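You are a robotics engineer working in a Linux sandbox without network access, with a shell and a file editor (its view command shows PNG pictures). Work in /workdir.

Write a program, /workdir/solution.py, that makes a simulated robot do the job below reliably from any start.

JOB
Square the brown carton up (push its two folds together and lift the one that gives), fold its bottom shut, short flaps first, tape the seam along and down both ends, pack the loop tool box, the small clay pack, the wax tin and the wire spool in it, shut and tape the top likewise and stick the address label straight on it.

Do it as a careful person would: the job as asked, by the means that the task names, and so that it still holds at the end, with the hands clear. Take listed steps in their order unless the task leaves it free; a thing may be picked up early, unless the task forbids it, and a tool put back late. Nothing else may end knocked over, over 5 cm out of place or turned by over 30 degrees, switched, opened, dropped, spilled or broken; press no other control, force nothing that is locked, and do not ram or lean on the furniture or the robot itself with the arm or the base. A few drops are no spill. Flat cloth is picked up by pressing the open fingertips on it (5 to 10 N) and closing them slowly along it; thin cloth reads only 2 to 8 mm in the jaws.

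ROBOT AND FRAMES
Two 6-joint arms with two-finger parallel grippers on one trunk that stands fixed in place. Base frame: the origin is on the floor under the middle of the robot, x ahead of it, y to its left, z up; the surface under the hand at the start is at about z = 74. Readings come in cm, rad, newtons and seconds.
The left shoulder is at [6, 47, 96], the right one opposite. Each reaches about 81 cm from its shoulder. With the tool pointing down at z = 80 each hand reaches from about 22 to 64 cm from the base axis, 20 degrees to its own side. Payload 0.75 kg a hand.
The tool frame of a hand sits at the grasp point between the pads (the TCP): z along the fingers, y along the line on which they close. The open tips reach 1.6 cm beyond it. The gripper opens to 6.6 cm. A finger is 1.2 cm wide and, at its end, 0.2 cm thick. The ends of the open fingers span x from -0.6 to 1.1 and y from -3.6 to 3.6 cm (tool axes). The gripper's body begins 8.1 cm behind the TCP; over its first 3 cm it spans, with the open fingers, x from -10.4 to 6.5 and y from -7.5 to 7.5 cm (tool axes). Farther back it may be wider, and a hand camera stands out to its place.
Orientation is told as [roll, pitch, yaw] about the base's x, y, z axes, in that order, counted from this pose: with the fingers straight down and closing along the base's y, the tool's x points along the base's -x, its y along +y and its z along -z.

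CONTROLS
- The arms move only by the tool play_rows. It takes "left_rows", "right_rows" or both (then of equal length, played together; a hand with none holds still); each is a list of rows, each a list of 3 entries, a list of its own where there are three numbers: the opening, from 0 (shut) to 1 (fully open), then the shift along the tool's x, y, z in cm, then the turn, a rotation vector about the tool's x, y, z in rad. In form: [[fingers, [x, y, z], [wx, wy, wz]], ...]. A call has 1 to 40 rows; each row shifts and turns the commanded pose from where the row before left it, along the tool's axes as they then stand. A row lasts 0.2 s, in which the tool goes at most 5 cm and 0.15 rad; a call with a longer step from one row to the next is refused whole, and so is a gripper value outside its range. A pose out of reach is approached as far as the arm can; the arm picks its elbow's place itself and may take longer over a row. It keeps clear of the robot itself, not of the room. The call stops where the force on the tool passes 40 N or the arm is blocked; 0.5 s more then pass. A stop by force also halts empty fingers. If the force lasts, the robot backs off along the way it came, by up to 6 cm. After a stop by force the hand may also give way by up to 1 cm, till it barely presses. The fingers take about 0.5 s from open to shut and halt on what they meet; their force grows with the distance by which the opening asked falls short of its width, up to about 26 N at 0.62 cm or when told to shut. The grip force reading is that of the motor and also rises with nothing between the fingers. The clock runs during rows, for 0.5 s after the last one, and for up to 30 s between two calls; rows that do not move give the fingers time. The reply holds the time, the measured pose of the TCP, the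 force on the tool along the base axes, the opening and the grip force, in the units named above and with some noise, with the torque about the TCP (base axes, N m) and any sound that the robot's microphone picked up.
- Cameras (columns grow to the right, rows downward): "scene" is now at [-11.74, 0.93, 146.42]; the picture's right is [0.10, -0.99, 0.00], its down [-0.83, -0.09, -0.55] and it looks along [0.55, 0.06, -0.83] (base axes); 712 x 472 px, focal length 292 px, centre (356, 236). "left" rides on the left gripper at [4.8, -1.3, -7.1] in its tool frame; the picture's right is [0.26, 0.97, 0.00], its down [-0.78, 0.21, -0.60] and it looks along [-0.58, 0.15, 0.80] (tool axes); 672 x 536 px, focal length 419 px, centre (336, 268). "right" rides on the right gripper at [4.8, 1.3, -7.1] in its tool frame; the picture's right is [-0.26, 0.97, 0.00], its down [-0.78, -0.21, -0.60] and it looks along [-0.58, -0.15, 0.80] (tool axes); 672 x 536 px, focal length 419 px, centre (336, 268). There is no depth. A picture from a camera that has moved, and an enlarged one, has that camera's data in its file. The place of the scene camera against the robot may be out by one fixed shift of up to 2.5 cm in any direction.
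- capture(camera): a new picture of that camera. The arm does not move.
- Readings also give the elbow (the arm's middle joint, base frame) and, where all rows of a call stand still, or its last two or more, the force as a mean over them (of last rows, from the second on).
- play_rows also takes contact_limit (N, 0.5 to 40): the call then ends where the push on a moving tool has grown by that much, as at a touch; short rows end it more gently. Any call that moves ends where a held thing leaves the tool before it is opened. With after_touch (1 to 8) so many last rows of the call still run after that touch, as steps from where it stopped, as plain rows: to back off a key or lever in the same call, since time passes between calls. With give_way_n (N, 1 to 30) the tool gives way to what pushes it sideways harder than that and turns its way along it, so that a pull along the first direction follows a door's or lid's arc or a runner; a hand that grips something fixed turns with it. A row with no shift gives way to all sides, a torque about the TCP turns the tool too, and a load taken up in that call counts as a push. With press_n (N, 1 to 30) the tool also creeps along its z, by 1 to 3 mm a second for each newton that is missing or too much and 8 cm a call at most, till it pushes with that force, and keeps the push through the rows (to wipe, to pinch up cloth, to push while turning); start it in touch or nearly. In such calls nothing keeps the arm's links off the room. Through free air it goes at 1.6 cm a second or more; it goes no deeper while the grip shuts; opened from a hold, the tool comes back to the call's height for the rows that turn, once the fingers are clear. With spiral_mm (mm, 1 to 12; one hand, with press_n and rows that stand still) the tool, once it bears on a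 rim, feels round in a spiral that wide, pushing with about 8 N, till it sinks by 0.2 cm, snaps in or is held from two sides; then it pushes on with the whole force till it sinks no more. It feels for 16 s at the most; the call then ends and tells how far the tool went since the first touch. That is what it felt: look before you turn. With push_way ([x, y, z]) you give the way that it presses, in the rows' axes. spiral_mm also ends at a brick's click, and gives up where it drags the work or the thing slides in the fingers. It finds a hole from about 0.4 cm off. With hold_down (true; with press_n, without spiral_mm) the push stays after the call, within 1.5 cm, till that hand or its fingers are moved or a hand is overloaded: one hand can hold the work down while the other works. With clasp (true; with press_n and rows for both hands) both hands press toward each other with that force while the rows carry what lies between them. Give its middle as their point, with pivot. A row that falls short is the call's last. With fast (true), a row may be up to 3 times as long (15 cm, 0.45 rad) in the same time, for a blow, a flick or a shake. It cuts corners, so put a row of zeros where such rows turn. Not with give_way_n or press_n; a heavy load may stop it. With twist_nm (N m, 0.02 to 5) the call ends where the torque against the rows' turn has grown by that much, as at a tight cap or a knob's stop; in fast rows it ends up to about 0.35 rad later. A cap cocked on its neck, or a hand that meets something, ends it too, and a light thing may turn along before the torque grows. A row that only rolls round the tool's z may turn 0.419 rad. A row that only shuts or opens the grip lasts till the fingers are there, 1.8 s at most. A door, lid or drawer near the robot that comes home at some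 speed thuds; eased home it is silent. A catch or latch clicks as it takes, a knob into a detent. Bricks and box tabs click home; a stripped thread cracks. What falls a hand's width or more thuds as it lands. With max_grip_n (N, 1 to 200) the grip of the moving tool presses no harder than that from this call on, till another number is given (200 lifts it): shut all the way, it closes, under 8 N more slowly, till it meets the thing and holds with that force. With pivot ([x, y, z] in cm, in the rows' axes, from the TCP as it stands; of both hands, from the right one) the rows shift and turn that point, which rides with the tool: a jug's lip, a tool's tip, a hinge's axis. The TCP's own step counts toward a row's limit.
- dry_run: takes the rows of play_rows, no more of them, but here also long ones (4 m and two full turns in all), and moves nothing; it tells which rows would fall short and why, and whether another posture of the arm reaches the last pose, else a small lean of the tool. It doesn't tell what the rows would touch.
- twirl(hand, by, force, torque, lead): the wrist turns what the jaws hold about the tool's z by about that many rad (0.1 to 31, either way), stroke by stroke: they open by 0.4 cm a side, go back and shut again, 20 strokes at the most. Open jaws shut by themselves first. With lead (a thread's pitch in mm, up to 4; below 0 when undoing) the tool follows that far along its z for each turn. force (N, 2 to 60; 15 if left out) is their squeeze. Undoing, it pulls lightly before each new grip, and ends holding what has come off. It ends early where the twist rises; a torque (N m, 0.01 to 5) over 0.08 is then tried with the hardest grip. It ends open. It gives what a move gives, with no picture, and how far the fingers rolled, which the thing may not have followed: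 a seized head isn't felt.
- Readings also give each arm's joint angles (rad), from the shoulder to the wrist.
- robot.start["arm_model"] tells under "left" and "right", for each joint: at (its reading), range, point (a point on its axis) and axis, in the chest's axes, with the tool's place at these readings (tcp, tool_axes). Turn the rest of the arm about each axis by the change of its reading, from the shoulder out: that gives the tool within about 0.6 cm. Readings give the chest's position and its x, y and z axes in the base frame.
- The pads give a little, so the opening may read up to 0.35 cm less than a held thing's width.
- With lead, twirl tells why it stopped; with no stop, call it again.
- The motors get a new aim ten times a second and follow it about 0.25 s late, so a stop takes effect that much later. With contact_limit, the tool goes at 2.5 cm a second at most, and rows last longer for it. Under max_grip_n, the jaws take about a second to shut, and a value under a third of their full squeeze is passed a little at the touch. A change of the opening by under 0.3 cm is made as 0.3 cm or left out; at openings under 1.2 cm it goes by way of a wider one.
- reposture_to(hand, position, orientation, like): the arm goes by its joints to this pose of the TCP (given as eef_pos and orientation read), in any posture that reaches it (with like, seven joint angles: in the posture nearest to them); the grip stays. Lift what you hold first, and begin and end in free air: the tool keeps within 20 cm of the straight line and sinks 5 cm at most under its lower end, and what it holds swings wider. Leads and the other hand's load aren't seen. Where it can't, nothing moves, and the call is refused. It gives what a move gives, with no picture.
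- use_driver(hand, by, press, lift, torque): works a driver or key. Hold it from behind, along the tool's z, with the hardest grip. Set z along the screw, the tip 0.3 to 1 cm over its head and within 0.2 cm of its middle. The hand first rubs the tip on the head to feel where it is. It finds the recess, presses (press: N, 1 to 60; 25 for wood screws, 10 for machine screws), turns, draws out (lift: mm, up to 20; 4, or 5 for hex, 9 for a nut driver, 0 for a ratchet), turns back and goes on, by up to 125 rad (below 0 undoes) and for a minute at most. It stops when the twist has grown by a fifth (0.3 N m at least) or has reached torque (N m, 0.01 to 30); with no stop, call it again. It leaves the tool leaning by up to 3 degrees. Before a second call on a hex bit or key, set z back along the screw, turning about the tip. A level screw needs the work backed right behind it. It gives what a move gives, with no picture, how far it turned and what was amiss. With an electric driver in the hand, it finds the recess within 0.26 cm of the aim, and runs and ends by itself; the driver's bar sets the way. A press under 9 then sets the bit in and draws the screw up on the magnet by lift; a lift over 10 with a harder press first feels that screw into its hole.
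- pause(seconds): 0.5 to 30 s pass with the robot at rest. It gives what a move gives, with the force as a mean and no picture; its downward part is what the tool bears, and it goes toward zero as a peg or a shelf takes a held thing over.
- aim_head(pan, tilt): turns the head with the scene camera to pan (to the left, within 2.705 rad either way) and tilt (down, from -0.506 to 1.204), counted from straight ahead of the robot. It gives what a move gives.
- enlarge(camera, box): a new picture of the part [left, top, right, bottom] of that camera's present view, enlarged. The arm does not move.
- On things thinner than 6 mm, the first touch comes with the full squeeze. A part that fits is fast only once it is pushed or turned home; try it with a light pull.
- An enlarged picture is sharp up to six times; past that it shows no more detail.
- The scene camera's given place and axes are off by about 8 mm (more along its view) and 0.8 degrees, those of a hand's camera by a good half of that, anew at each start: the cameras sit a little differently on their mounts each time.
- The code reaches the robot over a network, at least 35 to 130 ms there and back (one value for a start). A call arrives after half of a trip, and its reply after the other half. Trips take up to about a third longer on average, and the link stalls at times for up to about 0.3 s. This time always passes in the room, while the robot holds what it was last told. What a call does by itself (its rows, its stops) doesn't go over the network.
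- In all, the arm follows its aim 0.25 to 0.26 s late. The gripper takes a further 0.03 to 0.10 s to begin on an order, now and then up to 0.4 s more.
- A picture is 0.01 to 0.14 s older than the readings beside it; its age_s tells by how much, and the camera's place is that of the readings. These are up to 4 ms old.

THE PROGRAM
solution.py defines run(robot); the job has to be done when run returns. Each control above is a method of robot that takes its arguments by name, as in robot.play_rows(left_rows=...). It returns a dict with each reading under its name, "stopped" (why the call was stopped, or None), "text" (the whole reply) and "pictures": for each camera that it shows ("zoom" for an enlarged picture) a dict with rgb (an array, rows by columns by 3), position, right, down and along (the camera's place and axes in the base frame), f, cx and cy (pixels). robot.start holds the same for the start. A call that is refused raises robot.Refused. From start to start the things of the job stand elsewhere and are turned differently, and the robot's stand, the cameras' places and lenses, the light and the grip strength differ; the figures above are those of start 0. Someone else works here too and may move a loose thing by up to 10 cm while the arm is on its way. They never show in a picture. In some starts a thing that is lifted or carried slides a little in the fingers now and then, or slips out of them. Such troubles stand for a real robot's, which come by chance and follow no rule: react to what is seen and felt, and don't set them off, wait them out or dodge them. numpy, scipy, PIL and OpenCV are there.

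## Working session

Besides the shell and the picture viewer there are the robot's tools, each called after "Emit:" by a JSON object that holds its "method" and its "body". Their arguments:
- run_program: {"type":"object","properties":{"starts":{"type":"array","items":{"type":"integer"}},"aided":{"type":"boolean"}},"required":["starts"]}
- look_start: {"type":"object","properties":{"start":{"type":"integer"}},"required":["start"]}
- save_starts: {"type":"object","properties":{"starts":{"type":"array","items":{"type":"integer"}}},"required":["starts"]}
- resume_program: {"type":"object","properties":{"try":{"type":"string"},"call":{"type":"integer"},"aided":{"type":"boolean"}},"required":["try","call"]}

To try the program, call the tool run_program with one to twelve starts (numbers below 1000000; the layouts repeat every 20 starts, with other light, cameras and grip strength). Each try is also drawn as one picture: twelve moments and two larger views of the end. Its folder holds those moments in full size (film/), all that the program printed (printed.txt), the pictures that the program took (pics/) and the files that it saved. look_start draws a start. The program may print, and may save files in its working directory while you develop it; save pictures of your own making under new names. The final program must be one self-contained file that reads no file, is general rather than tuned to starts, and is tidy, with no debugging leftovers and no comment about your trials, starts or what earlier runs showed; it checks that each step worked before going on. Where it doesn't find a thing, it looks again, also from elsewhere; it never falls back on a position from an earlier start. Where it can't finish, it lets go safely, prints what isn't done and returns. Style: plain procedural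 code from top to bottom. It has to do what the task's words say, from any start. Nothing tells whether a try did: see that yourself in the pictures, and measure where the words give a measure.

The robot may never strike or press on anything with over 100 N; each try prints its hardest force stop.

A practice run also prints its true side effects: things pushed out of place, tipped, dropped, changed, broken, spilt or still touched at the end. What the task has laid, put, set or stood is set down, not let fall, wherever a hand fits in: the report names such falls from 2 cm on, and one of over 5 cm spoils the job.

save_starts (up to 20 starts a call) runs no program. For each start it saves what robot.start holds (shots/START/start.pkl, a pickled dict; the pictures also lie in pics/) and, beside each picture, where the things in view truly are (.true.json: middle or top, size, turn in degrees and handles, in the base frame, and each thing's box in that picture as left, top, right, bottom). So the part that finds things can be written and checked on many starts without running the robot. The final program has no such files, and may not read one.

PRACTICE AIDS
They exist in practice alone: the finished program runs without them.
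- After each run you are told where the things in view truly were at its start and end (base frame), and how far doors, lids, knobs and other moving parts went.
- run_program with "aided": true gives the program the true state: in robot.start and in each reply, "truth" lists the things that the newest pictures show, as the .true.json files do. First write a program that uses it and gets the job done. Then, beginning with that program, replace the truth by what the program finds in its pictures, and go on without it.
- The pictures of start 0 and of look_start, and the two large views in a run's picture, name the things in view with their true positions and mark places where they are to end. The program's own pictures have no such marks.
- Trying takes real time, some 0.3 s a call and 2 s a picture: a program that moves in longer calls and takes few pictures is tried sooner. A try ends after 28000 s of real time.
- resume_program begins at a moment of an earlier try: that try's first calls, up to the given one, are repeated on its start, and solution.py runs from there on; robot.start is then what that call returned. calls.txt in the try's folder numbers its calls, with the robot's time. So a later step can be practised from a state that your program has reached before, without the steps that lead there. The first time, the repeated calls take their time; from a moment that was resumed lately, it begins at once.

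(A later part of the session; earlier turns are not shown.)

View /workdir/runs/094_start10/film.png

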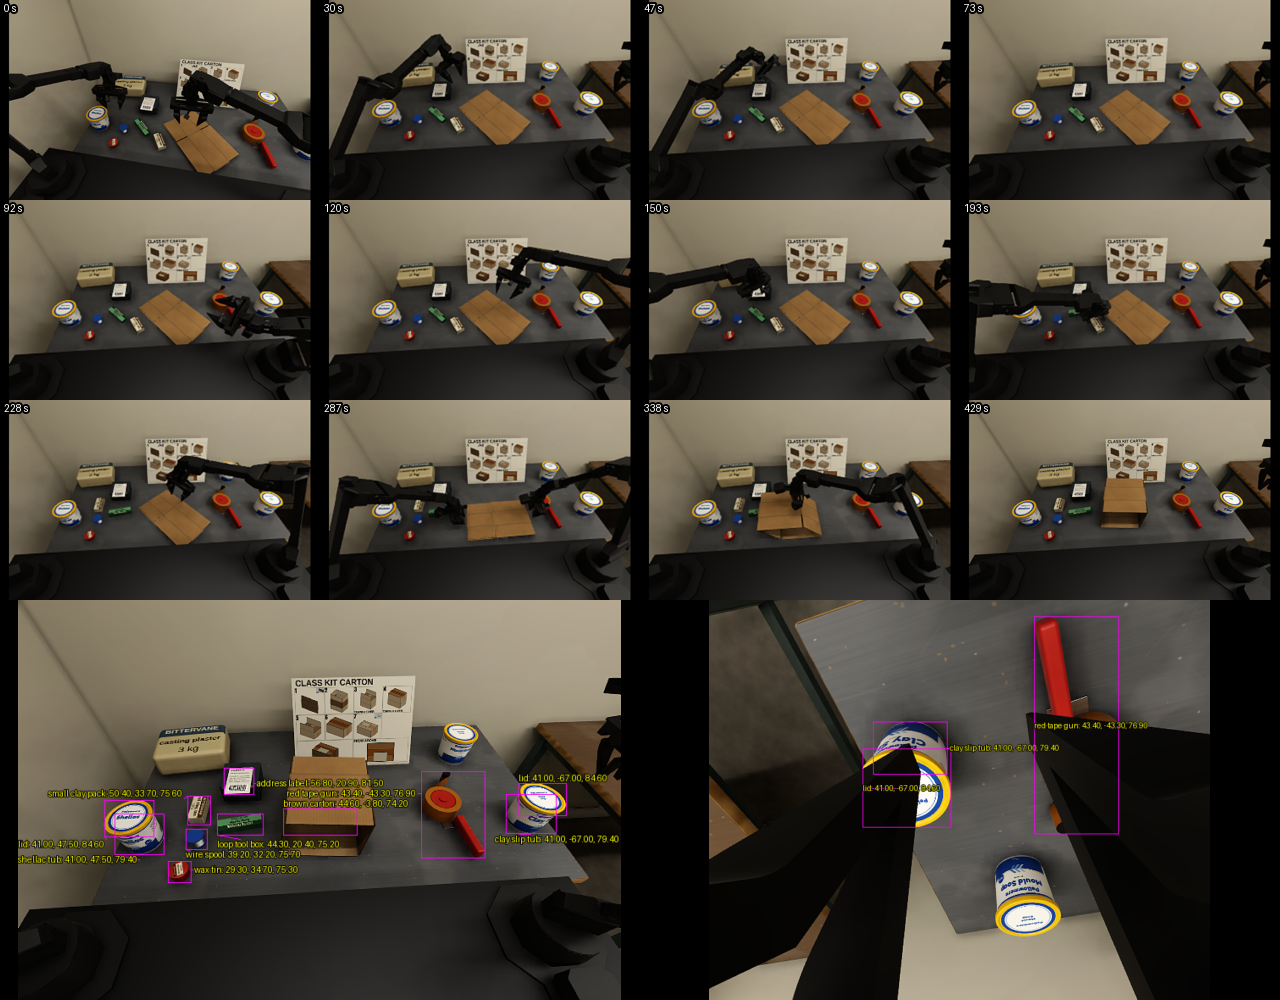

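```bash
cd /workdir && cat solution.py && cat dev/hooks.py && cat dev/dbg.py && cat dev/motion.py
```

```text
import sys; sys.path.insert(0,'/workdir/dev')
from hooks import *
def run(robot): drive(robot,staged(survey,plan_room,clear_room,square_up,stand_up))
from dbg import *
import vision,job,front
from front import *
N={'loop tool box':'loop tool box','clay pack':'small clay pack','wire spool':'wire spool','wax tin':'wax tin','label':'address label','gun':'red tape gun'}
CNT=[0]; RB=[None]
def save(shot,tag,draw):
    CNT[0]+=1; keep({k:v for k,v in shot.items() if k!='colours'},f'{RB[0].n:04d}_{tag}'.replace(' ','')); im=shot['rgb'][:,:,::-1].copy(); draw(im)
    os.makedirs('o',exist_ok=True); cv2.imwrite(f'o/{RB[0].n:04d}_{tag}.jpg'.replace(' ',''),im)
def DEBUG(robot,tag,*a,**k):
    if tag=='item':
        name,q,shot=a; base=name.replace(' there',''); t=S['things'].get('handle' if base=='gun' else base); tr=T.get(N[base])
        log(f'[{RB[0].n}]',name,f'{q:.2f}',t and vec(*t[:3]).round(1),tr and t and ('err',(vec(*t[:2])-tr['centre'][:2]).round(1),round((t[2]-tr['yaw']+45)%90-45)))
        if 'tool' in shot or q<.6: save(shot,name,lambda im:t and cv2.polylines(im,[cv2.convexHull(project(shot,solid(t,7.5*(base=='label'))).astype(np.int32))],True,(255,255,0)))
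    elif tag=='carton':
        s,e,b,shot=a; d={''.join(w[0] for w in n[13:].replace(' flap','').split()):round(t['now']) for n,t in T.items() if 'now' in t and 'carton' in n}
        log(f'[{RB[0].n}] carton',s.round(1),f'{e:.2f} {b:.2f}',' '.join(f'{k}{v}' for k,v in d.items() if k[1]!='w' or k=='lw'))
        save(shot,'carton',lambda im:[cv2.circle(im,(int(u),int(v)),1,(255,255,0),-1) for u,v in carton_edges(shot,carton_panels(s,S.get('stance','lying')))[0]])
    elif tag in('grasp','goal','note'): log(f'[{RB[0].n}]',tag,*[np.round(x,1) if not isinstance(x,str) else x for x in a])
    elif tag=='width': log('width',width(a[0]))
    elif k.get('quiet'): pass
    else: st(f'[{RB[0].n}] {tag}',*a) if a else None
vision.DEBUG=job.DEBUG=front.DEBUG=DEBUG
def staged(*fs):
    def wrap(f):
        def g(robot): RB[0]=robot; f(robot)
        g.__name__=f.__name__; return g
    return [wrap(f) for f in fs]
import pickle,json,os,sys,traceback
import numpy as np
from vision import *
np.set_printoptions(precision=2,suppress=True,linewidth=200)
class Counter:
    def __init__(s,robot,n=0): s._r=robot; s.n=n; s.start=robot.start; s.Refused=robot.Refused
    def __getattr__(s,name):
        f=getattr(s._r,name)
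        def g(**k):
            s.n+=1
            r=f(**k)
            if 'truth' in r: T.clear(); T.update({t['name']:t for t in r['truth']}); TT.update(T)
            if r.get('stopped'): log(f'  [{s.n}] STOP',r['stopped'][:150])
            extra=[l for l in r['text'].split('\n') if l and not l.startswith(('left_','right_','time_s','chest','head pan','right joints','left joints','stopped','stops so','taken')) and 'times; it has' not in l and 'the force is the mean' not in l]
            if extra and name!='dry_run': log(f'  [{s.n}] TEXT',extra)
            return r
        return g
T={}; TT={}; REC=[]
_log=[None]
def log(*a):
    if _log[0] is None: _log[0]=open('log.txt','w')
    print(*a,file=_log[0],flush=True)
def st(tag,*hands):
    for h in hands or HANDS:
        REC.append((tag,h,S[h]['sent'],read_joints(h),force(h),np.array(S['read'][h+'_wrist_torque']),S[h]['way'].copy())); pickle.dump(REC,open('rec.pkl','wb'))
        p,R=pose(h); a=S[h]['aim']
        log(tag,h[0],'tip',tip(h).round(1),'e',(p-a[0]).round(1),'er',np.degrees(rotvec(R@a[1].T)).round(0),'F',force(h).round(0),'w',width(h),'q',joints(h).round(1))
def snap(robot,tag,P=None,h=25,cam='scene'):
    p=close_up(robot,np.array(P,float),h) if cam=='scene' and P is not None else take(robot,cam)
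    keep(p,f'{robot.n:04d}_{tag}')
    return p
def keep(p,name):
    os.makedirs('s',exist_ok=True)
    cv2.imwrite(f's/{name}.png',p['rgb'][:,:,::-1]); pickle.dump(({k:v for k,v in p.items() if k!='rgb'},dict(T)),open(f's/{name}.pkl','wb'))
def fetch(f):
    p,t=pickle.load(open(f[:-4]+'.pkl','rb')); p['rgb']=cv2.imread(f)[:,:,::-1].copy(); p['T']=t; return p
def angles(tag):
    d={''.join(w[0] for w in n[13:].replace(' flap','').split()):t['now'] for n,t in T.items() if 'now' in t and 'carton' in n}
    c=T.get('brown carton')
    log(tag,' '.join(f'{k}={d[k]:.0f}' for k in sorted(d,key=lambda k:k[::-1])), (c['centre'],c['yaw']) if c else '')
def drive(robot,stages):
    resumed=robot.start.get('time_s',1)!=0
    if resumed:
        src,name=open('/workdir/resume.txt').read().split()[:2]
        n,state,t,tt=pickle.load(open(f'/workdir/runs/{src}/ck_{name}.pkl','rb'))
        robot=Counter(robot,n); S.clear(); S.update(state); [(S[h].setdefault('carrying',False),S[h].setdefault('contact',TIP),S[h].setdefault('strain',np.zeros(6)),S[h].setdefault('push',np.zeros(3)),S[h].setdefault('goal',(*S[h]['sent'],S[h]['grip']))) for h in HANDS]; T.update(t); TT.update(tt)
        names=[s.__name__ for s in stages]
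        stages=stages[names.index(name)+1:]
    else:
        robot=Counter(robot); begin(robot); T.update({t['name']:t for t in robot.start.get('truth',[])}); TT.update(T)
    try:
        for s in stages:
            s(robot)
            pickle.dump((robot.n,S,T,TT),open(f'ck_{s.__name__}.pkl','wb'))
            log('== done',s.__name__,'call',robot.n,'t',S['read']['time_s'])
    except Exception:
        log(traceback.format_exc()); print('EXC',traceback.format_exc()[-300:])
import re

import cv2
import numpy as np
from scipy.ndimage import map_coordinates
from scipy.optimize import least_squares
from scipy.spatial.transform import Rotation as Rot

HANDS = ('left', 'right')
TABLE = 74.0
UP = np.array([0.0, 0.0, 1.0])
DOWN = np.diag([-1.0, 1.0, -1.0])
SHOULDER = {'left': np.array([6.0, 47.0, 96.0]), 'right': np.array([6.0, -47.0, 96.0])}
SIGN = {'left': -1, 'right': 1}
Q_LOW = np.array([-3.054, -1.815, 0.035, -3.054, -1.8326, -3.054])
Q_HIGH = np.array([3.054, 1.2217, 3.1067, 3.054, 2.199, 3.054])
HAND_LENGTH = 19.97
TIP = np.array([0.25, 0.0, 1.56])
STIFFNESS = np.array([140.0, 290.0, 450.0, 65.0, 180.0, 20.0])
SAG = np.radians([0.0, 0.19, 0.075, 0.55, 0.25, 0.0])
FRICTION = np.radians([0.17, 0.35, 0.25, 0.26, 0.22, 0.18])
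LOAD_FRICTION = np.radians([0.0, 0.085, 0.06, 0.0, 0.0, 0.0])
S = {}


class Failure(Exception):
    pass


# ---------------------------------------------------------------- geometry

def first(row):
    return row[0]


def vec(*v):
    return np.array(v, float)


def unit(v):
    return np.asarray(v, float) / np.linalg.norm(v)


def turn(v):
    return Rot.from_rotvec(np.asarray(v, float)).as_matrix()


def rotvec(R):
    return Rot.from_matrix(R).as_rotvec()


def cos_sin(degrees):
    return np.cos(np.radians(degrees)), np.sin(np.radians(degrees))


def rx(degrees):
    c, s = cos_sin(degrees)
    return np.array([[1, 0, 0], [0, c, -s], [0, s, c]])


def ry(degrees):
    c, s = cos_sin(degrees)
    return np.array([[c, 0, s], [0, 1, 0], [-s, 0, c]])


def rz(degrees):
    c, s = cos_sin(degrees)
    return np.array([[c, -s, 0], [s, c, 0], [0, 0, 1]])


def axes(z, x=None, y=None):
    """The rotation with the given z axis whose x (or y) axis is nearest to the given one."""
    z = unit(z)
    if x is None:
        x = np.cross(y, z)
    x = unit(np.asarray(x, float) - z * np.dot(x, z))
    return np.stack([x, np.cross(z, x), z], 1)


# ---------------------------------------------------------------- the arms

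def links(hand, q):
    """Joint axes, elbow, wrist and the tool's axes."""
    s, d = SIGN[hand], np.degrees(q)
    upper = rz(s * d[0]) @ ry(d[1])
    fore = upper @ ry(d[2])
    rolled = fore @ rz(s * d[3])
    R = rolled @ ry(d[4]) @ rz(s * d[5])
    elbow = SHOULDER[hand] + upper @ vec(6, 0, 30)
    hinges = np.array([s * UP, upper[:, 1], upper[:, 1], s * fore[:, 2], rolled[:, 1], s * R[:, 2]])
    return hinges, elbow, elbow + 30 * fore[:, 2], R


def fk(hand, q):
    _, _, wrist, R = links(hand, q)
    return wrist + HAND_LENGTH * R[:, 2], R


def ik(hand, p, R, flip=1):
    """Joint angles for a pose, with the wrist bent to the side given by flip."""
    s = SIGN[hand]
    w = np.asarray(p) - HAND_LENGTH * R[:, 2] - SHOULDER[hand]
    upper, kink = np.hypot(6, 30), np.arctan2(6, 30)
    c = np.clip((w @ w - upper ** 2 - 900) / (60 * upper), -1, 1)
    bend = np.arccos(c)
    q0 = np.arctan2(w[1], w[0])
    q1 = np.arctan2(np.hypot(w[0], w[1]), w[2]) - np.arctan2(30 * np.sin(bend), upper + 30 * c) - kink
    M = (rz(np.degrees(q0)) @ ry(np.degrees(q1 + bend + kink))).T @ R
    return vec(s * q0, q1, bend + kink, s * np.arctan2(flip * M[1, 2], flip * M[0, 2]),
               flip * np.arccos(np.clip(M[2, 2], -1, 1)), s * np.arctan2(flip * M[2, 1], -flip * M[2, 0]))


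def slack(q):
    """How far a posture is from the joints' ends, the stretched arm and the straight wrist."""
    return min((q - Q_LOW).min(), (Q_HIGH - q).min(), q[2] - 0.45, abs(q[4]) - 0.15, 2.0 - q[4])


def ease(hand, path, flip=1):
    """The least slack along a path; below zero also where the wrist would have to spin round."""
    q = np.array([ik(hand, *point[:2], flip) for point in path])
    return min(min(slack(a) for a in q), 1 - np.abs(np.diff(q, axis=0)).max(initial=0))


def leverage(hand, q, point):
    """Rows: the torque in N m at each joint for 1 N at the point."""
    hinges, elbow, wrist, _ = links(hand, q)
    roots = np.array([SHOULDER[hand], SHOULDER[hand], elbow, elbow, wrist, wrist])
    return np.cross(hinges, point - roots) / 100


def weight(hand, q):
    """The torque of the arm's own weight at each joint."""
    _, elbow, wrist, R = links(hand, q)
    parts = ((2, 7.8, 0.35 * SHOULDER[hand] + 0.65 * elbow), (3, 2.9, 0.6 * elbow + 0.4 * wrist),
             (4, 3.9, 0.2 * elbow + 0.8 * wrist), (6, 7.8, wrist + R @ vec(-1, 0, 9)))
    return -sum(load * leverage(hand, q, centre)[:, 2] * (np.arange(6) < last) for last, load, centre in parts)


def note(reply):
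    S['read'].update({key: value for key, value in reply.items() if key != 'pictures'})
    return reply


def read_pose(hand):
    r = S['read']
    return np.array(r[hand + '_eef_pos']), Rot.from_euler('xyz', r[hand + '_orientation']).as_matrix() @ DOWN


def read_joints(hand):
    return np.delete(S['read'][hand + '_joint angles'], 2)


def joints(hand):
    return read_joints(hand) + S[hand]['offset']


def pose(hand):
    return fk(hand, joints(hand))


def tip(hand):
    p, R = pose(hand)
    return p + R @ TIP


def width(hand):
    return S['read'][hand + '_width']


def force(hand):
    return np.array(S['read'][hand + '_contact_force'])


def begin(robot):
    S.clear()
    S['read'] = {}
    note(robot.start)
    for hand in HANDS:
        S[hand] = dict(offset=np.zeros(6), mount=np.zeros(6), grip=1.0, load=None, contact=TIP, carrying=False,
                       sent=read_pose(hand))
        rest(hand)


def rest(hand):
    """Takes the place where the arm stands for its aim."""
    arm = S[hand]
    arm.update(aim=pose(hand), q=joints(hand), way=np.zeros(6), trim=np.zeros(6), push=np.zeros(3), strain=np.zeros(6),
               goal=(*arm['sent'], arm['grip']))


def command(hand, q):
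    """The pose to ask for so that the soft, rubbing joints come to rest at q, bearing their load and pushing as wanted."""
    arm = S[hand]
    p, R = fk(hand, q)
    strain = leverage(hand, q, p + R @ arm['contact']) @ arm['push'] / STIFFNESS
    if arm['load'] is not None:
        strain += arm['load'][0] * leverage(hand, q, p + R @ arm['load'][1])[:, 2] / STIFFNESS
    arm.update(way=np.clip(arm['way'] + (q - arm['q'] + strain - arm['strain']) / 0.004, -1, 1), q=q, strain=strain)
    torque = weight(hand, q)
    lead = arm['way'] * (FRICTION + LOAD_FRICTION * np.abs(torque)) - SAG * torque + strain + arm['trim']
    return fk(hand, q - arm['offset'] + lead)


def rebend(robot, hand, p, R, flip):
    """Goes to a pose high in free air, with the wrist bent to the given side."""
    arm, q = S[hand], ik(hand, p, R, flip) - S[hand]['offset']
    arm['sent'] = fk(hand, q)
    note(robot.reposture_to(hand=hand, position=arm['sent'][0].tolist(), like=np.insert(q, 2, 0).tolist(),
                            orientation=Rot.from_matrix(arm['sent'][1] @ DOWN.T).as_euler('xyz').tolist()))
    rest(hand)


def swing(robot, hand, p, R):
    """Goes to a pose by the joints, through free air, never below the straight line."""
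    arm = S[hand]
    start, goal = arm['q'], ik(hand, p, R, np.sign(arm['q'][4]))
    low, path = arm['aim'][0][2], []
    for t in np.linspace(0, 1, 2 + int(np.abs((goal - start) * vec(2, 2, 1.5, 1, 1, 1)).max() / 0.12))[1:]:
        place, facing = fk(hand, start + (goal - start) * t)
        place[2] = max(place[2], low + (p[2] - low) * t)
        path.append((place, facing))
    arm['trim'] = np.zeros(6)
    return play(robot, {hand: path})


def line(a, b, step=2.0, angle=0.1, count=None):
    w = rotvec(a[1].T @ b[1])
    if count is None:
        count = int(max(1, np.ceil(np.linalg.norm(b[0] - a[0]) / step), np.ceil(np.linalg.norm(w) / angle)))
    return [(a[0] + (b[0] - a[0]) * t, a[1] @ turn(w * t)) for t in np.arange(1, count + 1) / count]


def play(robot, paths, **options):
    """Leads the hands along lists of poses, in step with each other; a pose may carry an opening and a push.

    Gives None, or why the motion was cut short."""
    hands, goals = tuple(paths) if options else HANDS, []
    for k in range(max(len(path) for path in paths.values())):
        for hand, path in paths.items():
            arm, point = S[hand], path[min(k, len(path) - 1)]
            arm.update(zip(('aim', 'grip', 'push'), (point[:2], *point[2:])))
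            arm['goal'] = (*command(hand, ik(hand, *arm['aim'], np.sign(arm['q'][4]))), float(np.clip(arm['grip'], 0, 1)))
        goals.append({hand: S[hand]['goal'] for hand in hands})
    while goals:
        trail, done = {hand: [S[hand]['sent']] for hand in hands}, []
        for k, goal in enumerate(goals):
            pieces = max(len(line(trail[hand][-1], goal[hand], 4.8, 0.145)) for hand in hands)
            done += [k] * (pieces - 1) + [k + 1]
            for hand in hands:
                trail[hand] += [(p, R, goal[hand][2]) for p, R in line(trail[hand][-1], goal[hand], count=pieces)]
        rows = {hand + '_rows': [[b[2], (a[1].T @ (b[0] - a[0])).tolist(), rotvec(a[1].T @ b[1]).tolist()]
                                 for a, b in zip(poses, poses[1:41])] for hand, poses in trail.items()}
        reply = note(robot.play_rows(**rows, **options))
        why, last = reply['stopped'], min(40, len(done))
        if not why and 'out of reach' in reply['text']:
            for hand in paths:
                anchor(robot, hand)
            return 'out of reach'
        for hand in hands:
            S[hand]['sent'] = sent_after_stop(hand, trail[hand], why) if why else trail[hand][last][:2]
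        if why and 'left the tool' in why and not any(S[hand]['carrying'] for hand in paths):
            row = re.search(r'row (\d+)', why)
            goals = goals[min(done[min(int(row[1]), last) - 1 if row else last - 1], len(goals) - 1):]
        elif why:
            for hand in paths:
                rest(hand)
            return why
        else:
            goals = goals[done[last - 1]:]
    return None


def anchor(robot, hand):
    """Makes the commanded pose known again by sending the arm to where it stands."""
    r, S[hand]['sent'] = S['read'], read_pose(hand)
    try:
        note(robot.reposture_to(hand=hand, position=list(r[hand + '_eef_pos']), orientation=list(r[hand + '_orientation']),
                                like=list(r[hand + '_joint angles'])))
    except robot.Refused:
        pass
    rest(hand)


def sent_after_stop(hand, poses, why):
    row = re.search(r'row (\d+)', why)
    if not row or "row's line" not in why:
        return read_pose(hand)
    a, b = poses[int(row[1]) - 1:int(row[1]) + 1]
    d = b[0] - a[0]
    t = (read_pose(hand)[0] - a[0]) @ d / max(d @ d, 1e-9)
    return a[0] + t * d, a[1] @ turn(rotvec(a[1].T @ b[1]) * np.clip(t, 0, 1))


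def move(robot, hand, p=None, R=None, step=2.0, angle=0.1, **options):
    a = S[hand]['aim']
    b = (a[0] if p is None else np.array(p, float), a[1] if R is None else R)
    return play(robot, {hand: line(a, b, step, angle)}, **options)


def shift(robot, hand, d, **options):
    return move(robot, hand, S[hand]['aim'][0] + np.asarray(d, float), **options)


def grip(robot, hand, opening, rows=2, **options):
    S[hand]['grip'] = opening
    return play(robot, {hand: [S[hand]['aim']] * rows}, **options)


def pushing(hand, push, rows=6):
    """The path on which a hand stays where it is and its push changes to the given force."""
    arm = S[hand]
    return [(*arm['aim'], arm['grip'], f) for f in np.linspace(arm['push'], push, rows + 1)[1:]]


def press(robot, hand, push, rows=6):
    return play(robot, {hand: pushing(hand, push, rows)})


def settle(robot, *hands, within=0.15, times=3):
    """Trims the commands till the hands stand at their aims."""
    for _ in range(times):
        off = [h for h in hands if within < np.linalg.norm(pose(h)[0] - S[h]['aim'][0]) < 4]
        if not off:
            break
        for hand in off:
            arm = S[hand]
            error = arm['q'] - joints(hand)
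            worth = np.abs(error) > 0.0015
            arm['way'] = np.where(worth, np.sign(error), arm['way'])
            arm['trim'] = arm['trim'] + error * worth
        play(robot, {hand: [S[hand]['aim']] * 2 for hand in off})
```

```bash
cd /workdir && cat dev/front.py
```

```text
from job import *

BODY = (((-2.5, 2.5), (-7.5, 7.5), (-11, -7.8)), ((-10.4, -2), (-2.3, 2.3), (-13, -7.5)), ((2, 6.5), (-3, 3), (-11, -7.3)),
        ((-2.5, 2.5), (-3, 3), (-20, -11)))


def lattice(*ranges, spacing=2.5):
    return np.stack(np.meshgrid(*[np.linspace(a, b, 1 + int(np.ceil((b - a) / spacing))) for a, b in ranges]), -1).reshape(-1, 3)


def hull(p, R, opening):
    """Points all over a hand."""
    fingers = [(0.25 + x * (0.85 + 0.05 * k), side * (3.3 * opening + y * (0.3 + 0.2 * k)), 1.56 - k)
               for k in range(0, 9, 2) for x in (-1, 1) for side in (-1, 1) for y in (0, 1)]
    return p + np.vstack([BODY_POINTS, fingers]) @ R.T


BODY_POINTS = np.vstack([lattice(*part) for part in BODY])


def placed(points, place):
    return points @ rz(place[2]).T + vec(*place[:2], TABLE)


# ---------------------------------------------------------------- looking round

def look_for(robot, name, find, places):
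    """Seeks a thing round each of some places (x, y, radius), at last with the arms out of the way."""
    for parked in (False, True):
        if parked:
            park(robot, *HANDS)
        for x, y, radius in places:
            if find(close_up(robot, vec(x, y, TABLE + 2), radius + 6), (x, y), radius):
                return
    raise Failure(f'the {name} was not found')


def look_for_item(robot, name):
    last = [(*S['things'][name][:2], 13)] if name in S['things'] else []
    look_for(robot, name, lambda shot, *where: find_item(shot, name, *where), last + [(43, 21, 23), (42, 45, 22), (42, -20, 22)])


def note_flat(place):
    S['flat'], S['things']['carton'] = place, (*place, LENGTH + WIDTH, WALL + 2 * FLAP, 0, 1.2)


def survey(robot):
    S['things'] = {}
    note_flat(calibrate(robot))
    S['overview'] = take(robot, 'scene')
    S['edge'] = table_edge(S['overview'])
    S['station'] = vec(np.clip(S['edge'] + 6.5, 33.5, 37), -10.4, 11)
    look_for(robot, 'tape gun', find_gun, [(53, -45, 13), (50, -45, 24)])
    look_for(robot, 'label', find_label, [(53, 16, 14), (48, 20, 24)])
    shot = close_up(robot, vec(45, 25, TABLE), 29)
    find_tub(shot, (46, 45), 14)
    for name in ITEMS:
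        if not find_item(shot, name, (43, 21), 23):
            look_for_item(robot, name)


# ---------------------------------------------------------------- picking the items

USUAL = (16, 0, 0)


def in_hand(place, lean, tilt, slide):
    """The tool's pose on an item that lies at a place."""
    R = rz(place[2]) @ rx(tilt) @ leaning(vec(1, 0, 0), lean, vec(1, 0, 0))
    return at(placed(vec(slide - lean / 50, 0, 0.9 + abs(tilt) / 30), place), R)


def item_opening(name):
    return min(1, (ITEMS[name][0][1] + 2.2) / 6.6)


def over_item(p, R):
    """The pose from which the hand's camera sees the item that the given pose would grip."""
    return p + 11.5 * UP + 6 * unit(R[:, 0] * vec(1, 1, 0)), R


def grasp_merit(name, place, style):
    """Above zero where the left hand can reach an item at a place and fits in there."""
    p, R = in_hand(place, *style)
    reach = ease('left', [(p, R), (p + 9 * UP, R), over_item(p, R)])
    if reach < 0:
        return reach - 5
    points = hull(p, R, item_opening(name))
    room = min(clearance(points, others(name)), points[:len(BODY_POINTS), 2].min() - TABLE)
    return min(room, 12 * reach, 1.8) + 0.1 * reach


def best_grasp(name, place, styles):
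    """The merit, the place with the yaw that the hand takes, and the style of the best grasp."""
    turned = [place + vec(0, 0, angle) for angle in range(0, 360, 20 if ITEMS[name][0][2] else 180)]
    choices = [(grasp_merit(name, place, style), place, style) for place in turned for style in styles]
    return max(choices, key=lambda choice: choice[0] - np.abs(np.subtract(choice[2], USUAL)) @ vec(0.004, 0.025, 0.06))


def all_styles(name):
    spare = (ITEMS[name][0][0] - ITEMS[name][0][1]) / 2.1
    return [(lean, tilt, slide) for lean in (-25, -12, 0, 16, 30, 42, 52) for tilt in (-14, 0, 14)
            for slide in {-spare, -spare / 2, 0, spare / 2, spare}]


def packing_merit(name, place):
    """The merit of the usual grasp when the carton stands ready to be packed."""
    present, S['things']['carton'] = S['things']['carton'], (*packing_station(), 23, 23, 0, 17.5)
    merit = best_grasp(name, place, [USUAL])[0]
    S['things']['carton'] = present
    return merit


def packing_station():
    return S['station'] + vec(0, 3, 0)


def item_place(name):
    return vec(*S['things'][name][:3])


def pick(robot, name, styles):
    """Lifts an item with the left hand, looking at it on the way; gives its place and the style, or None if no style fits."""
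    size = ITEMS[name][0]
    for _ in range(6):
        merit, known, style = best_grasp(name, item_place(name), styles)
        DEBUG(robot, 'grasp', name, known, merit, style)
        if merit < 0:
            return None
        p, R = over_item(*in_hand(known, *style))
        S['left']['grip'] = item_opening(name)
        swing(robot, 'left', p + 7 * UP, R)
        move(robot, 'left', p)
        if not find_item(take(robot, 'left'), name, known, 12):
            park(robot, 'left')
            look_for_item(robot, name)
            continue
        place = item_place(name)
        if np.linalg.norm((place - known)[:2]) > 1.5:
            continue
        place[2] = known[2] + (0 if size[2] else (place[2] - known[2] + 90) % 180 - 90)
        p, R = in_hand(place, *style)
        move(robot, 'left', p + 10 * UP, R)
        move(robot, 'left', p + 4.5 * UP)
        settle(robot, 'left')
        shot = take(robot, 'left')
        there = covered(shot, item_colour(shot, name), [solid(S['things'][name])])[1]
        DEBUG(robot, 'item', name + ' there', there, shot)
        if there > 0.05 and not move(robot, 'left', p, step=0.7):
            settle(robot, 'left', within=0.25, times=1)
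            grip(robot, 'left', 0, 7, max_grip_n=12)
            S['left']['carrying'] = True
            shift(robot, 'left', 5 * UP, step=1)
            if holds_item(name):
                return place, style
            release(robot, name)
        move(robot, 'left', p + 18 * UP)
    raise Failure(f'the {name} could not be picked up')


def holds_item(name):
    DEBUG(None, 'width', 'left')
    return 2 < width('left') < ITEMS[name][0][1] + 0.7


def release(robot, name):
    S['left']['carrying'] = False
    grip(robot, 'left', min(1, (ITEMS[name][0][1] + 1.3) / 6.6), 4, max_grip_n=200)


def free_place(name, start, style):
    """A place near by, out of the way of the work, where a held item can be set down and taken again."""
    size, choices = ITEMS[name][0], []
    footprint = solid((0, 0, 0, *size)) - TABLE * UP if size[2] else lattice(*np.outer((*size[:2], 0), (-0.5, 0.5)), spacing=1.5)
    tub = S['things'].get('tub', (46, 37))
    for place in lattice((S['edge'] + 4, 58), (12, tub[1] + 2), (0, 0), spacing=2):
        for place in place + np.outer(range(0, 180, 180 if size[2] else 20), UP):
            points = placed(footprint, place)
            room = min(clearance(points, others(name)), points[:, 0].min() - S['edge'] + 1, in_the_way((*place, *size)) + 0.8)
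            if room > 1.8 and (place[0] < tub[0] or place[1] < tub[1] - 9):
                choices.append((min(room, 4) - 0.04 * np.linalg.norm((place - start)[:2]), place))
    for _, place in sorted(choices, key=first, reverse=True):
        merit, place, _ = best_grasp(name, place, [style])
        if min(merit, packing_merit(name, place)) > 0.9:
            return place
    return start


def in_the_way(thing):
    """How far a thing keeps from the room that the work on the carton needs."""
    return np.maximum(beside(S['room'], thing), S['room'][:, 2] - TABLE - thing[6]).min()


def shift_item(robot, name):
    """Sets an item down at a free place."""
    held = pick(robot, name, all_styles(name))
    if held is None:
        raise Failure(f'the {name} lies where it cannot be gripped')
    start, style = held
    goal = free_place(name, start, style)
    DEBUG(robot, 'goal', name, goal)
    size = ITEMS[name][0]
    low = min(clearance(np.vstack([solid((*place, *size)), hull(*in_hand(place, *style), 1)]) + 5 * UP, others(name))
              for place in np.linspace(start, goal, 12)) > 0.8
    p, R = in_hand(goal, *style)
    lift = (5 if low else 13) * UP
    if not (move(robot, 'left', in_hand(start, *style)[0] + lift) or swing(robot, 'left', p + lift, R)) and holds_item(name):
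        move(robot, 'left', p + 1.5 * UP)
        settle(robot, 'left')
        move(robot, 'left', p - 0.15 * UP, step=0.4)
        S['things'][name] = (*goal, *size)
    release(robot, name)
    shift(robot, 'left', 18 * UP)


def misplaced():
    return [name for name in ITEMS if name in S['things']
            and (in_the_way(S['things'][name]) < 0.5 or packing_merit(name, item_place(name)) < 0.4)]


def clear_room(robot):
    for _ in range(8):
        blocking = misplaced()
        if not blocking:
            return
        shift_item(robot, max(blocking, key=lambda name: best_grasp(name, item_place(name), all_styles(name))[0]))
        park(robot, 'left')
        shot = close_up(robot, vec(45, 28, TABLE), 32)
        for name in ITEMS:
            if name in S['things'] and not find_item(shot, name, item_place(name), 12):
                look_for_item(robot, name)
    raise Failure('no room could be made for the carton')


# ---------------------------------------------------------------- squaring the carton

def at_left_fold(flat, gap, height, lean, push=0):
    e = rz(flat[2])[:, 0]
    return *at(placed(vec(-18.5 - gap, 0, height), flat), leaning(-e, lean, e)), 0.75, push * e


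def at_right_fold(flat, angle, gap, below, push=0):
    e, (c, s) = rz(flat[2])[:, 0], cos_sin(angle)
    return *at(placed(vec(4.1 + 15 * c + gap, 0, 15 * s - below), flat), leaning(e, 4, e)), 0.75, -push * e


def squaring_room(flat):
    """Points that the carton and the hands come to as it is squared."""
    sheet = lattice((-18.7, 18.7), (-12.6, 12.6), (0, 0))
    wall = lattice((0, 10.6), (-12.6, 12.6), (0, 0)) @ [(-1, 0, 0.95), (0, 1, 0), UP] - vec(18.7, 0, 0)
    hands = [at_left_fold(flat, 1.3, 0, 20), at_left_fold(flat, 0.5, 0.2, 38), at_right_fold(flat, 0, 1.3, 0)]
    return np.vstack([placed(np.vstack([sheet, wall]), flat)] + [hull(*pose[:3]) for pose in hands])


def plan_room(robot):
    """Chooses where the flat carton is to be squared, as far from the items as the gun and the feeder allow."""
    def merit(flat):
        room = clearance(squaring_room(flat), others('carton', *ITEMS))
        return 3 * min(room, 2) - 0.25 * abs(flat[1] + 18) - 0.4 * (flat[0] - near) - 0.1 * abs(flat[2] + 82)

    near = max(37.5, S['edge'] + 9)
    S['goal'] = max(lattice((near, near + 4), (-23, -9), (-20, -14), spacing=1) * vec(1, 1, 5), key=merit)
    sheet = lattice((-18.7, 18.7), (-12.6, 12.6), (0, 0))
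    S['room'] = np.vstack([squaring_room(S['goal']), placed(lattice((-11, 11), (-14, 19), (0, 0)), S['station'])]
                          + [placed(sheet, place) for place in np.linspace(S['flat'], S['goal'], 5)[1:]])
    DEBUG(robot, 'goal', 'flat', S['flat'], S['goal'], merit(S['goal']))


def slide_flat(robot):
    """Drags the flat carton to its goal under the right hand's fingertips; it turns only while it slides."""
    def pressing(place, height, push):
        return *at(placed(vec(1, 0, height), place), rz(place[2] + 90) @ DOWN), 1, -push * UP

    for attempt in range(6):
        note_flat(find_flat(robot, S['flat']))
        DEBUG(robot, 'goal', 'flat is', S['flat'])
        flat, goal = S['flat'], S['goal']
        if (np.abs(flat - goal) < vec(1, 1, 4) * (1 + attempt // 3)).all():
            return
        approach(robot, 'right', *pressing(flat, 3, 0)[:3], 12 * UP)
        play(robot, {'right': [pressing(flat, *key) for key in through([(3, 0), (0.9, 0), (0.9, 12)])]})
        strokes = 1 + int(abs(goal[2] - flat[2]) / 20)
        play(robot, {'right': [pressing(flat + (goal - flat) * t - vec(3, 0, 0) * np.sin(np.pi * strokes * t) ** 2, 0.9, 12)
                               for t in np.linspace(0, 1, 10 + 10 * strokes)]})
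        DEBUG(robot, 'dragged', 'right')
        play(robot, {'right': [pressing(goal, *key) for key in through([(0.9, 12), (0.9, 0), (12, 0)])]})
        park(robot, 'right')
    raise Failure('the flat carton could not be brought to a free place')


def look_at_carton(robot, *free, stance=None, **expected):
    """Finds the carton near where it was, with the named flaps at any angle; gives the middle of its upper hinges, along and across."""
    state = S['carton']
    stance = S['stance'] = stance or S['stance']
    for radius in (19, 30):
        shot = close_up(robot, vec(state[X], state[Y], TABLE + (15 if stance == 'on flaps' else 9)), radius + 2 * (stance == 'on flaps'))
        found, edges, brown = fit_carton(shot, state, stance, (X, Y, YAW, SKEW, *free))
        DEBUG(robot, 'carton', found, edges, brown, shot)
        if edges > 0.38 and brown > 0.4 and np.linalg.norm((found - state)[:2]) < radius - 13:
            S['carton'] = found
            return box_at(found)
        state = found
    raise Failure('the carton is not as it should be')


def box_at(place):
    u = rz(place[YAW]) @ LEFT
    return vec(place[X], place[Y], TABLE + WALL + (FLAP if S['stance'] == 'on flaps' else 0.2)), u, np.cross(u, UP)


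def flattened():
    """Where the lying carton's middle would be if it were pressed flat."""
    x, y, yaw, skew = S['carton'][:4]
    return beyond((x, y, yaw - 90), 7.5 + HALF_WIDTH * cos_sin(skew)[1])


def push_open(robot, flat, start, squeeze):
    """Pushes the folds together and lifts the right one, from an angle till the walls are past upright; tells whether it opened."""
    def both(keys, count):
        keys = through(keys, count)
        return play(robot, {'left': [at_left_fold(flat, gap + (lean - 20) / 45, height + (lean - 20) / 70, lean, push)
                                     for _, gap, _, height, lean, push in keys],
                            'right': [at_right_fold(flat, angle, gap, below, push) for angle, gap, below, _, _, push in keys]})

    approach(robot, 'left', *at_left_fold(flat, 1.4, 1.2, 20)[:3], 13 * UP)
    approach(robot, 'right', *at_right_fold(flat, start, 1.4, -1.2)[:3], 13 * UP)
    force = squeeze if start < 10 else 5
    both([(start, 1.4, -1.2, 1.2, 20, 0), (start, 1.4, 0.2, -0.05, 20, 0), (start, 0, 0.2, -0.05, 20, 0), (start + 2, 0, 0.6, -0.05, 20, force)], 5)
    DEBUG(robot, 'squeezed', *HANDS)
    both([(start + 2, 0, 0.6, -0.05, 20, force), (start + 10, 0, 0.6, -0.05, 20, force), (max(35, start + 15), 0, 0.6, -0.05, 20, 10)], 8)
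    DEBUG(robot, 'lifted', *HANDS)
    angle = max(35, start + 15)
    if np.linalg.norm(tip('right') - tip('left')) > np.linalg.norm(at_right_fold(flat, angle, 0, 0.6)[0] - at_left_fold(flat, 0, 0, 4)[0]) + 1.2:
        both([(angle, 0, 0.6, -0.05, 20, 10), (start, 0, 0.2, -0.05, 20, 8), (start, 1.5, 0, 0, 20, 0), (start, 1.5, -14, 14, 20, 0)], 6)
        return False
    both([(angle, 0, 0.6, -0.05, 20, 10), (angle + 20, 0, 1.3, -0.05, 38, 5), (angle + 40, 0, 1.5, -0.05, 38, 3), (100, 0, 1.5, -0.05, 38, 3)], 8)
    DEBUG(robot, 'upright', *HANDS)
    return True


def overbend(robot, flat):
    """With the right fingers on the upper right fold, leans the walls far over to the left and eases them back."""
    e = rz(flat[2])[:, 0]
    R = leaning(-e, 22, e)

    def on_fold(angle, gap, below):
        c, s = cos_sin(angle)
        return placed(vec(3.5 + 15 * c + gap, 0, 15 * s + 0.6 - below), flat) - R @ vec(-0.4, 0, 0.3), R, 0.75, np.zeros(3)

    play(robot, {'right': line(S['right']['aim'], on_fold(103, 0, 1)[:2], 0.5, 0.06)})
    S['left']['push'] = np.zeros(3)
    shift(robot, 'left', 7 * UP - 5 * e)
    shift(robot, 'left', 14 * UP - 8 * e)
    play(robot, {'right': [on_fold(*key) for key in through([(103, 0, 1), (135, 0, 0.6), (130, 0.3, 0), (100, 0.3, 0), (68, 0.3, 0)], 7)]})
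    DEBUG(robot, 'back', 'right')
    shift(robot, 'right', 3 * e + 12 * UP)


def work_creases(robot):
    """Presses the top wall over to the left as far as it goes, so that the carton comes to rest square."""
    flat, start = flattened(), 90 + S['carton'][SKEW]
    e = rz(flat[2])[:, 0]

    def on_top(angle, below):
        c, s = cos_sin(angle)
        return *at(placed(vec(0.5 + 15 * c, 0, 15 * s + 0.45 - below), flat), leaning(e, 8, e)), 0.75

    approach(robot, 'right', *on_top(start, -1.2), 6 * UP)
    play(robot, {'right': [on_top(*key) for key in through([(start, -1.2), (start, 0.3), (100, 0.3), (130, 0), (144, 0)], 8)]})
    DEBUG(robot, 'pressed', 'right')
    note(robot.pause(seconds=3))
    play(robot, {'right': [on_top(*key) for key in through([(144, 0), (120, -0.1), (92, -0.1), (92, -7)], 7)]})


def square_up(robot):
    slide_flat(robot)
    start = 0
    for squeeze in (20, 24, 17, 27, 22, 24):
        flat = S['flat'] if start == 0 else flattened()
        if start > 55:
            work_creases(robot)
        elif push_open(robot, flat, start, squeeze):
            overbend(robot, flat)
        park(robot, *HANDS)
        shot = close_up(robot, vec(*flat[:2], TABLE + 6), 27)
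        guesses = [(*beyond(flat, -7.5 - HALF_WIDTH * cos_sin(skew)[1]) + vec(0, 0, 90), skew, 0, 0, 0, 0) for skew in (-80, -55, -15)]
        S['carton'] = max((fit_carton(shot, vec(*guess), 'lying', range(4)) for guess in guesses), key=lambda fit: fit[1] + fit[2])[0]
        start = 90 + S['carton'][SKEW]
        DEBUG(robot, 'carton', S['carton'], 0, 0, shot)
        if start > 83:
            return
        if start < 10:
            start = 0
            slide_flat(robot)
    raise Failure('the carton did not square up')


def pinches(hand):
    DEBUG(None, 'width', hand)
    return 0.1 < width(hand) < 0.75


def stand_up(robot):
    """Takes the lying carton by its upper near flap and stands it on its other end."""
    for _ in range(3):
        look_at_carton(robot, stance='lying')
        e, n = rz(S['carton'][YAW] - 90)[:, :2].T
        hinge = carton_panels(S['carton'], 'lying')[3, 0] - WALL / 2 * n
        lean = turn(-np.radians(15) * e)
        start, R = hinge - 5.6 * lean @ n + 1.5 * e, lean @ axes(rz(10) @ n, x=e)
        station = S['station'] + vec(3, -2.5, 4)
        goal, yaw = placed(vec(7.5, -1.5, 25), station), station[YAW] - S['carton'][YAW]
        S['right']['grip'] = 0.9
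        swing(robot, 'right', start - 7 * R[:, 2] + 8 * UP, R)
        move(robot, 'right', start - 7 * R[:, 2])
        move(robot, 'right', start, step=1)
        settle(robot, 'right')
        grip(robot, 'right', 0, 4)
        if pinches('right'):
            play(robot, {'right': [(start + (goal - start) * t + 9 * np.sin(np.pi * t ** 0.7) * UP, rz(yaw * t) @ turn(-np.radians(75) * t * e) @ R)
                                   for t in np.linspace(0, 1, 25)[1:]]})
            shift(robot, 'right', -2.2 * UP, step=0.5)
        stood = pinches('right')
        let_go(robot, 'right')
        park(robot, 'right')
        if stood:
            S['carton'] = vec(*station, -5, 0, 0, 0, 0)
            look_at_carton(robot, NEAR, FAR, stance='on flaps')
            return
    raise Failure('the carton could not be stood up')
```

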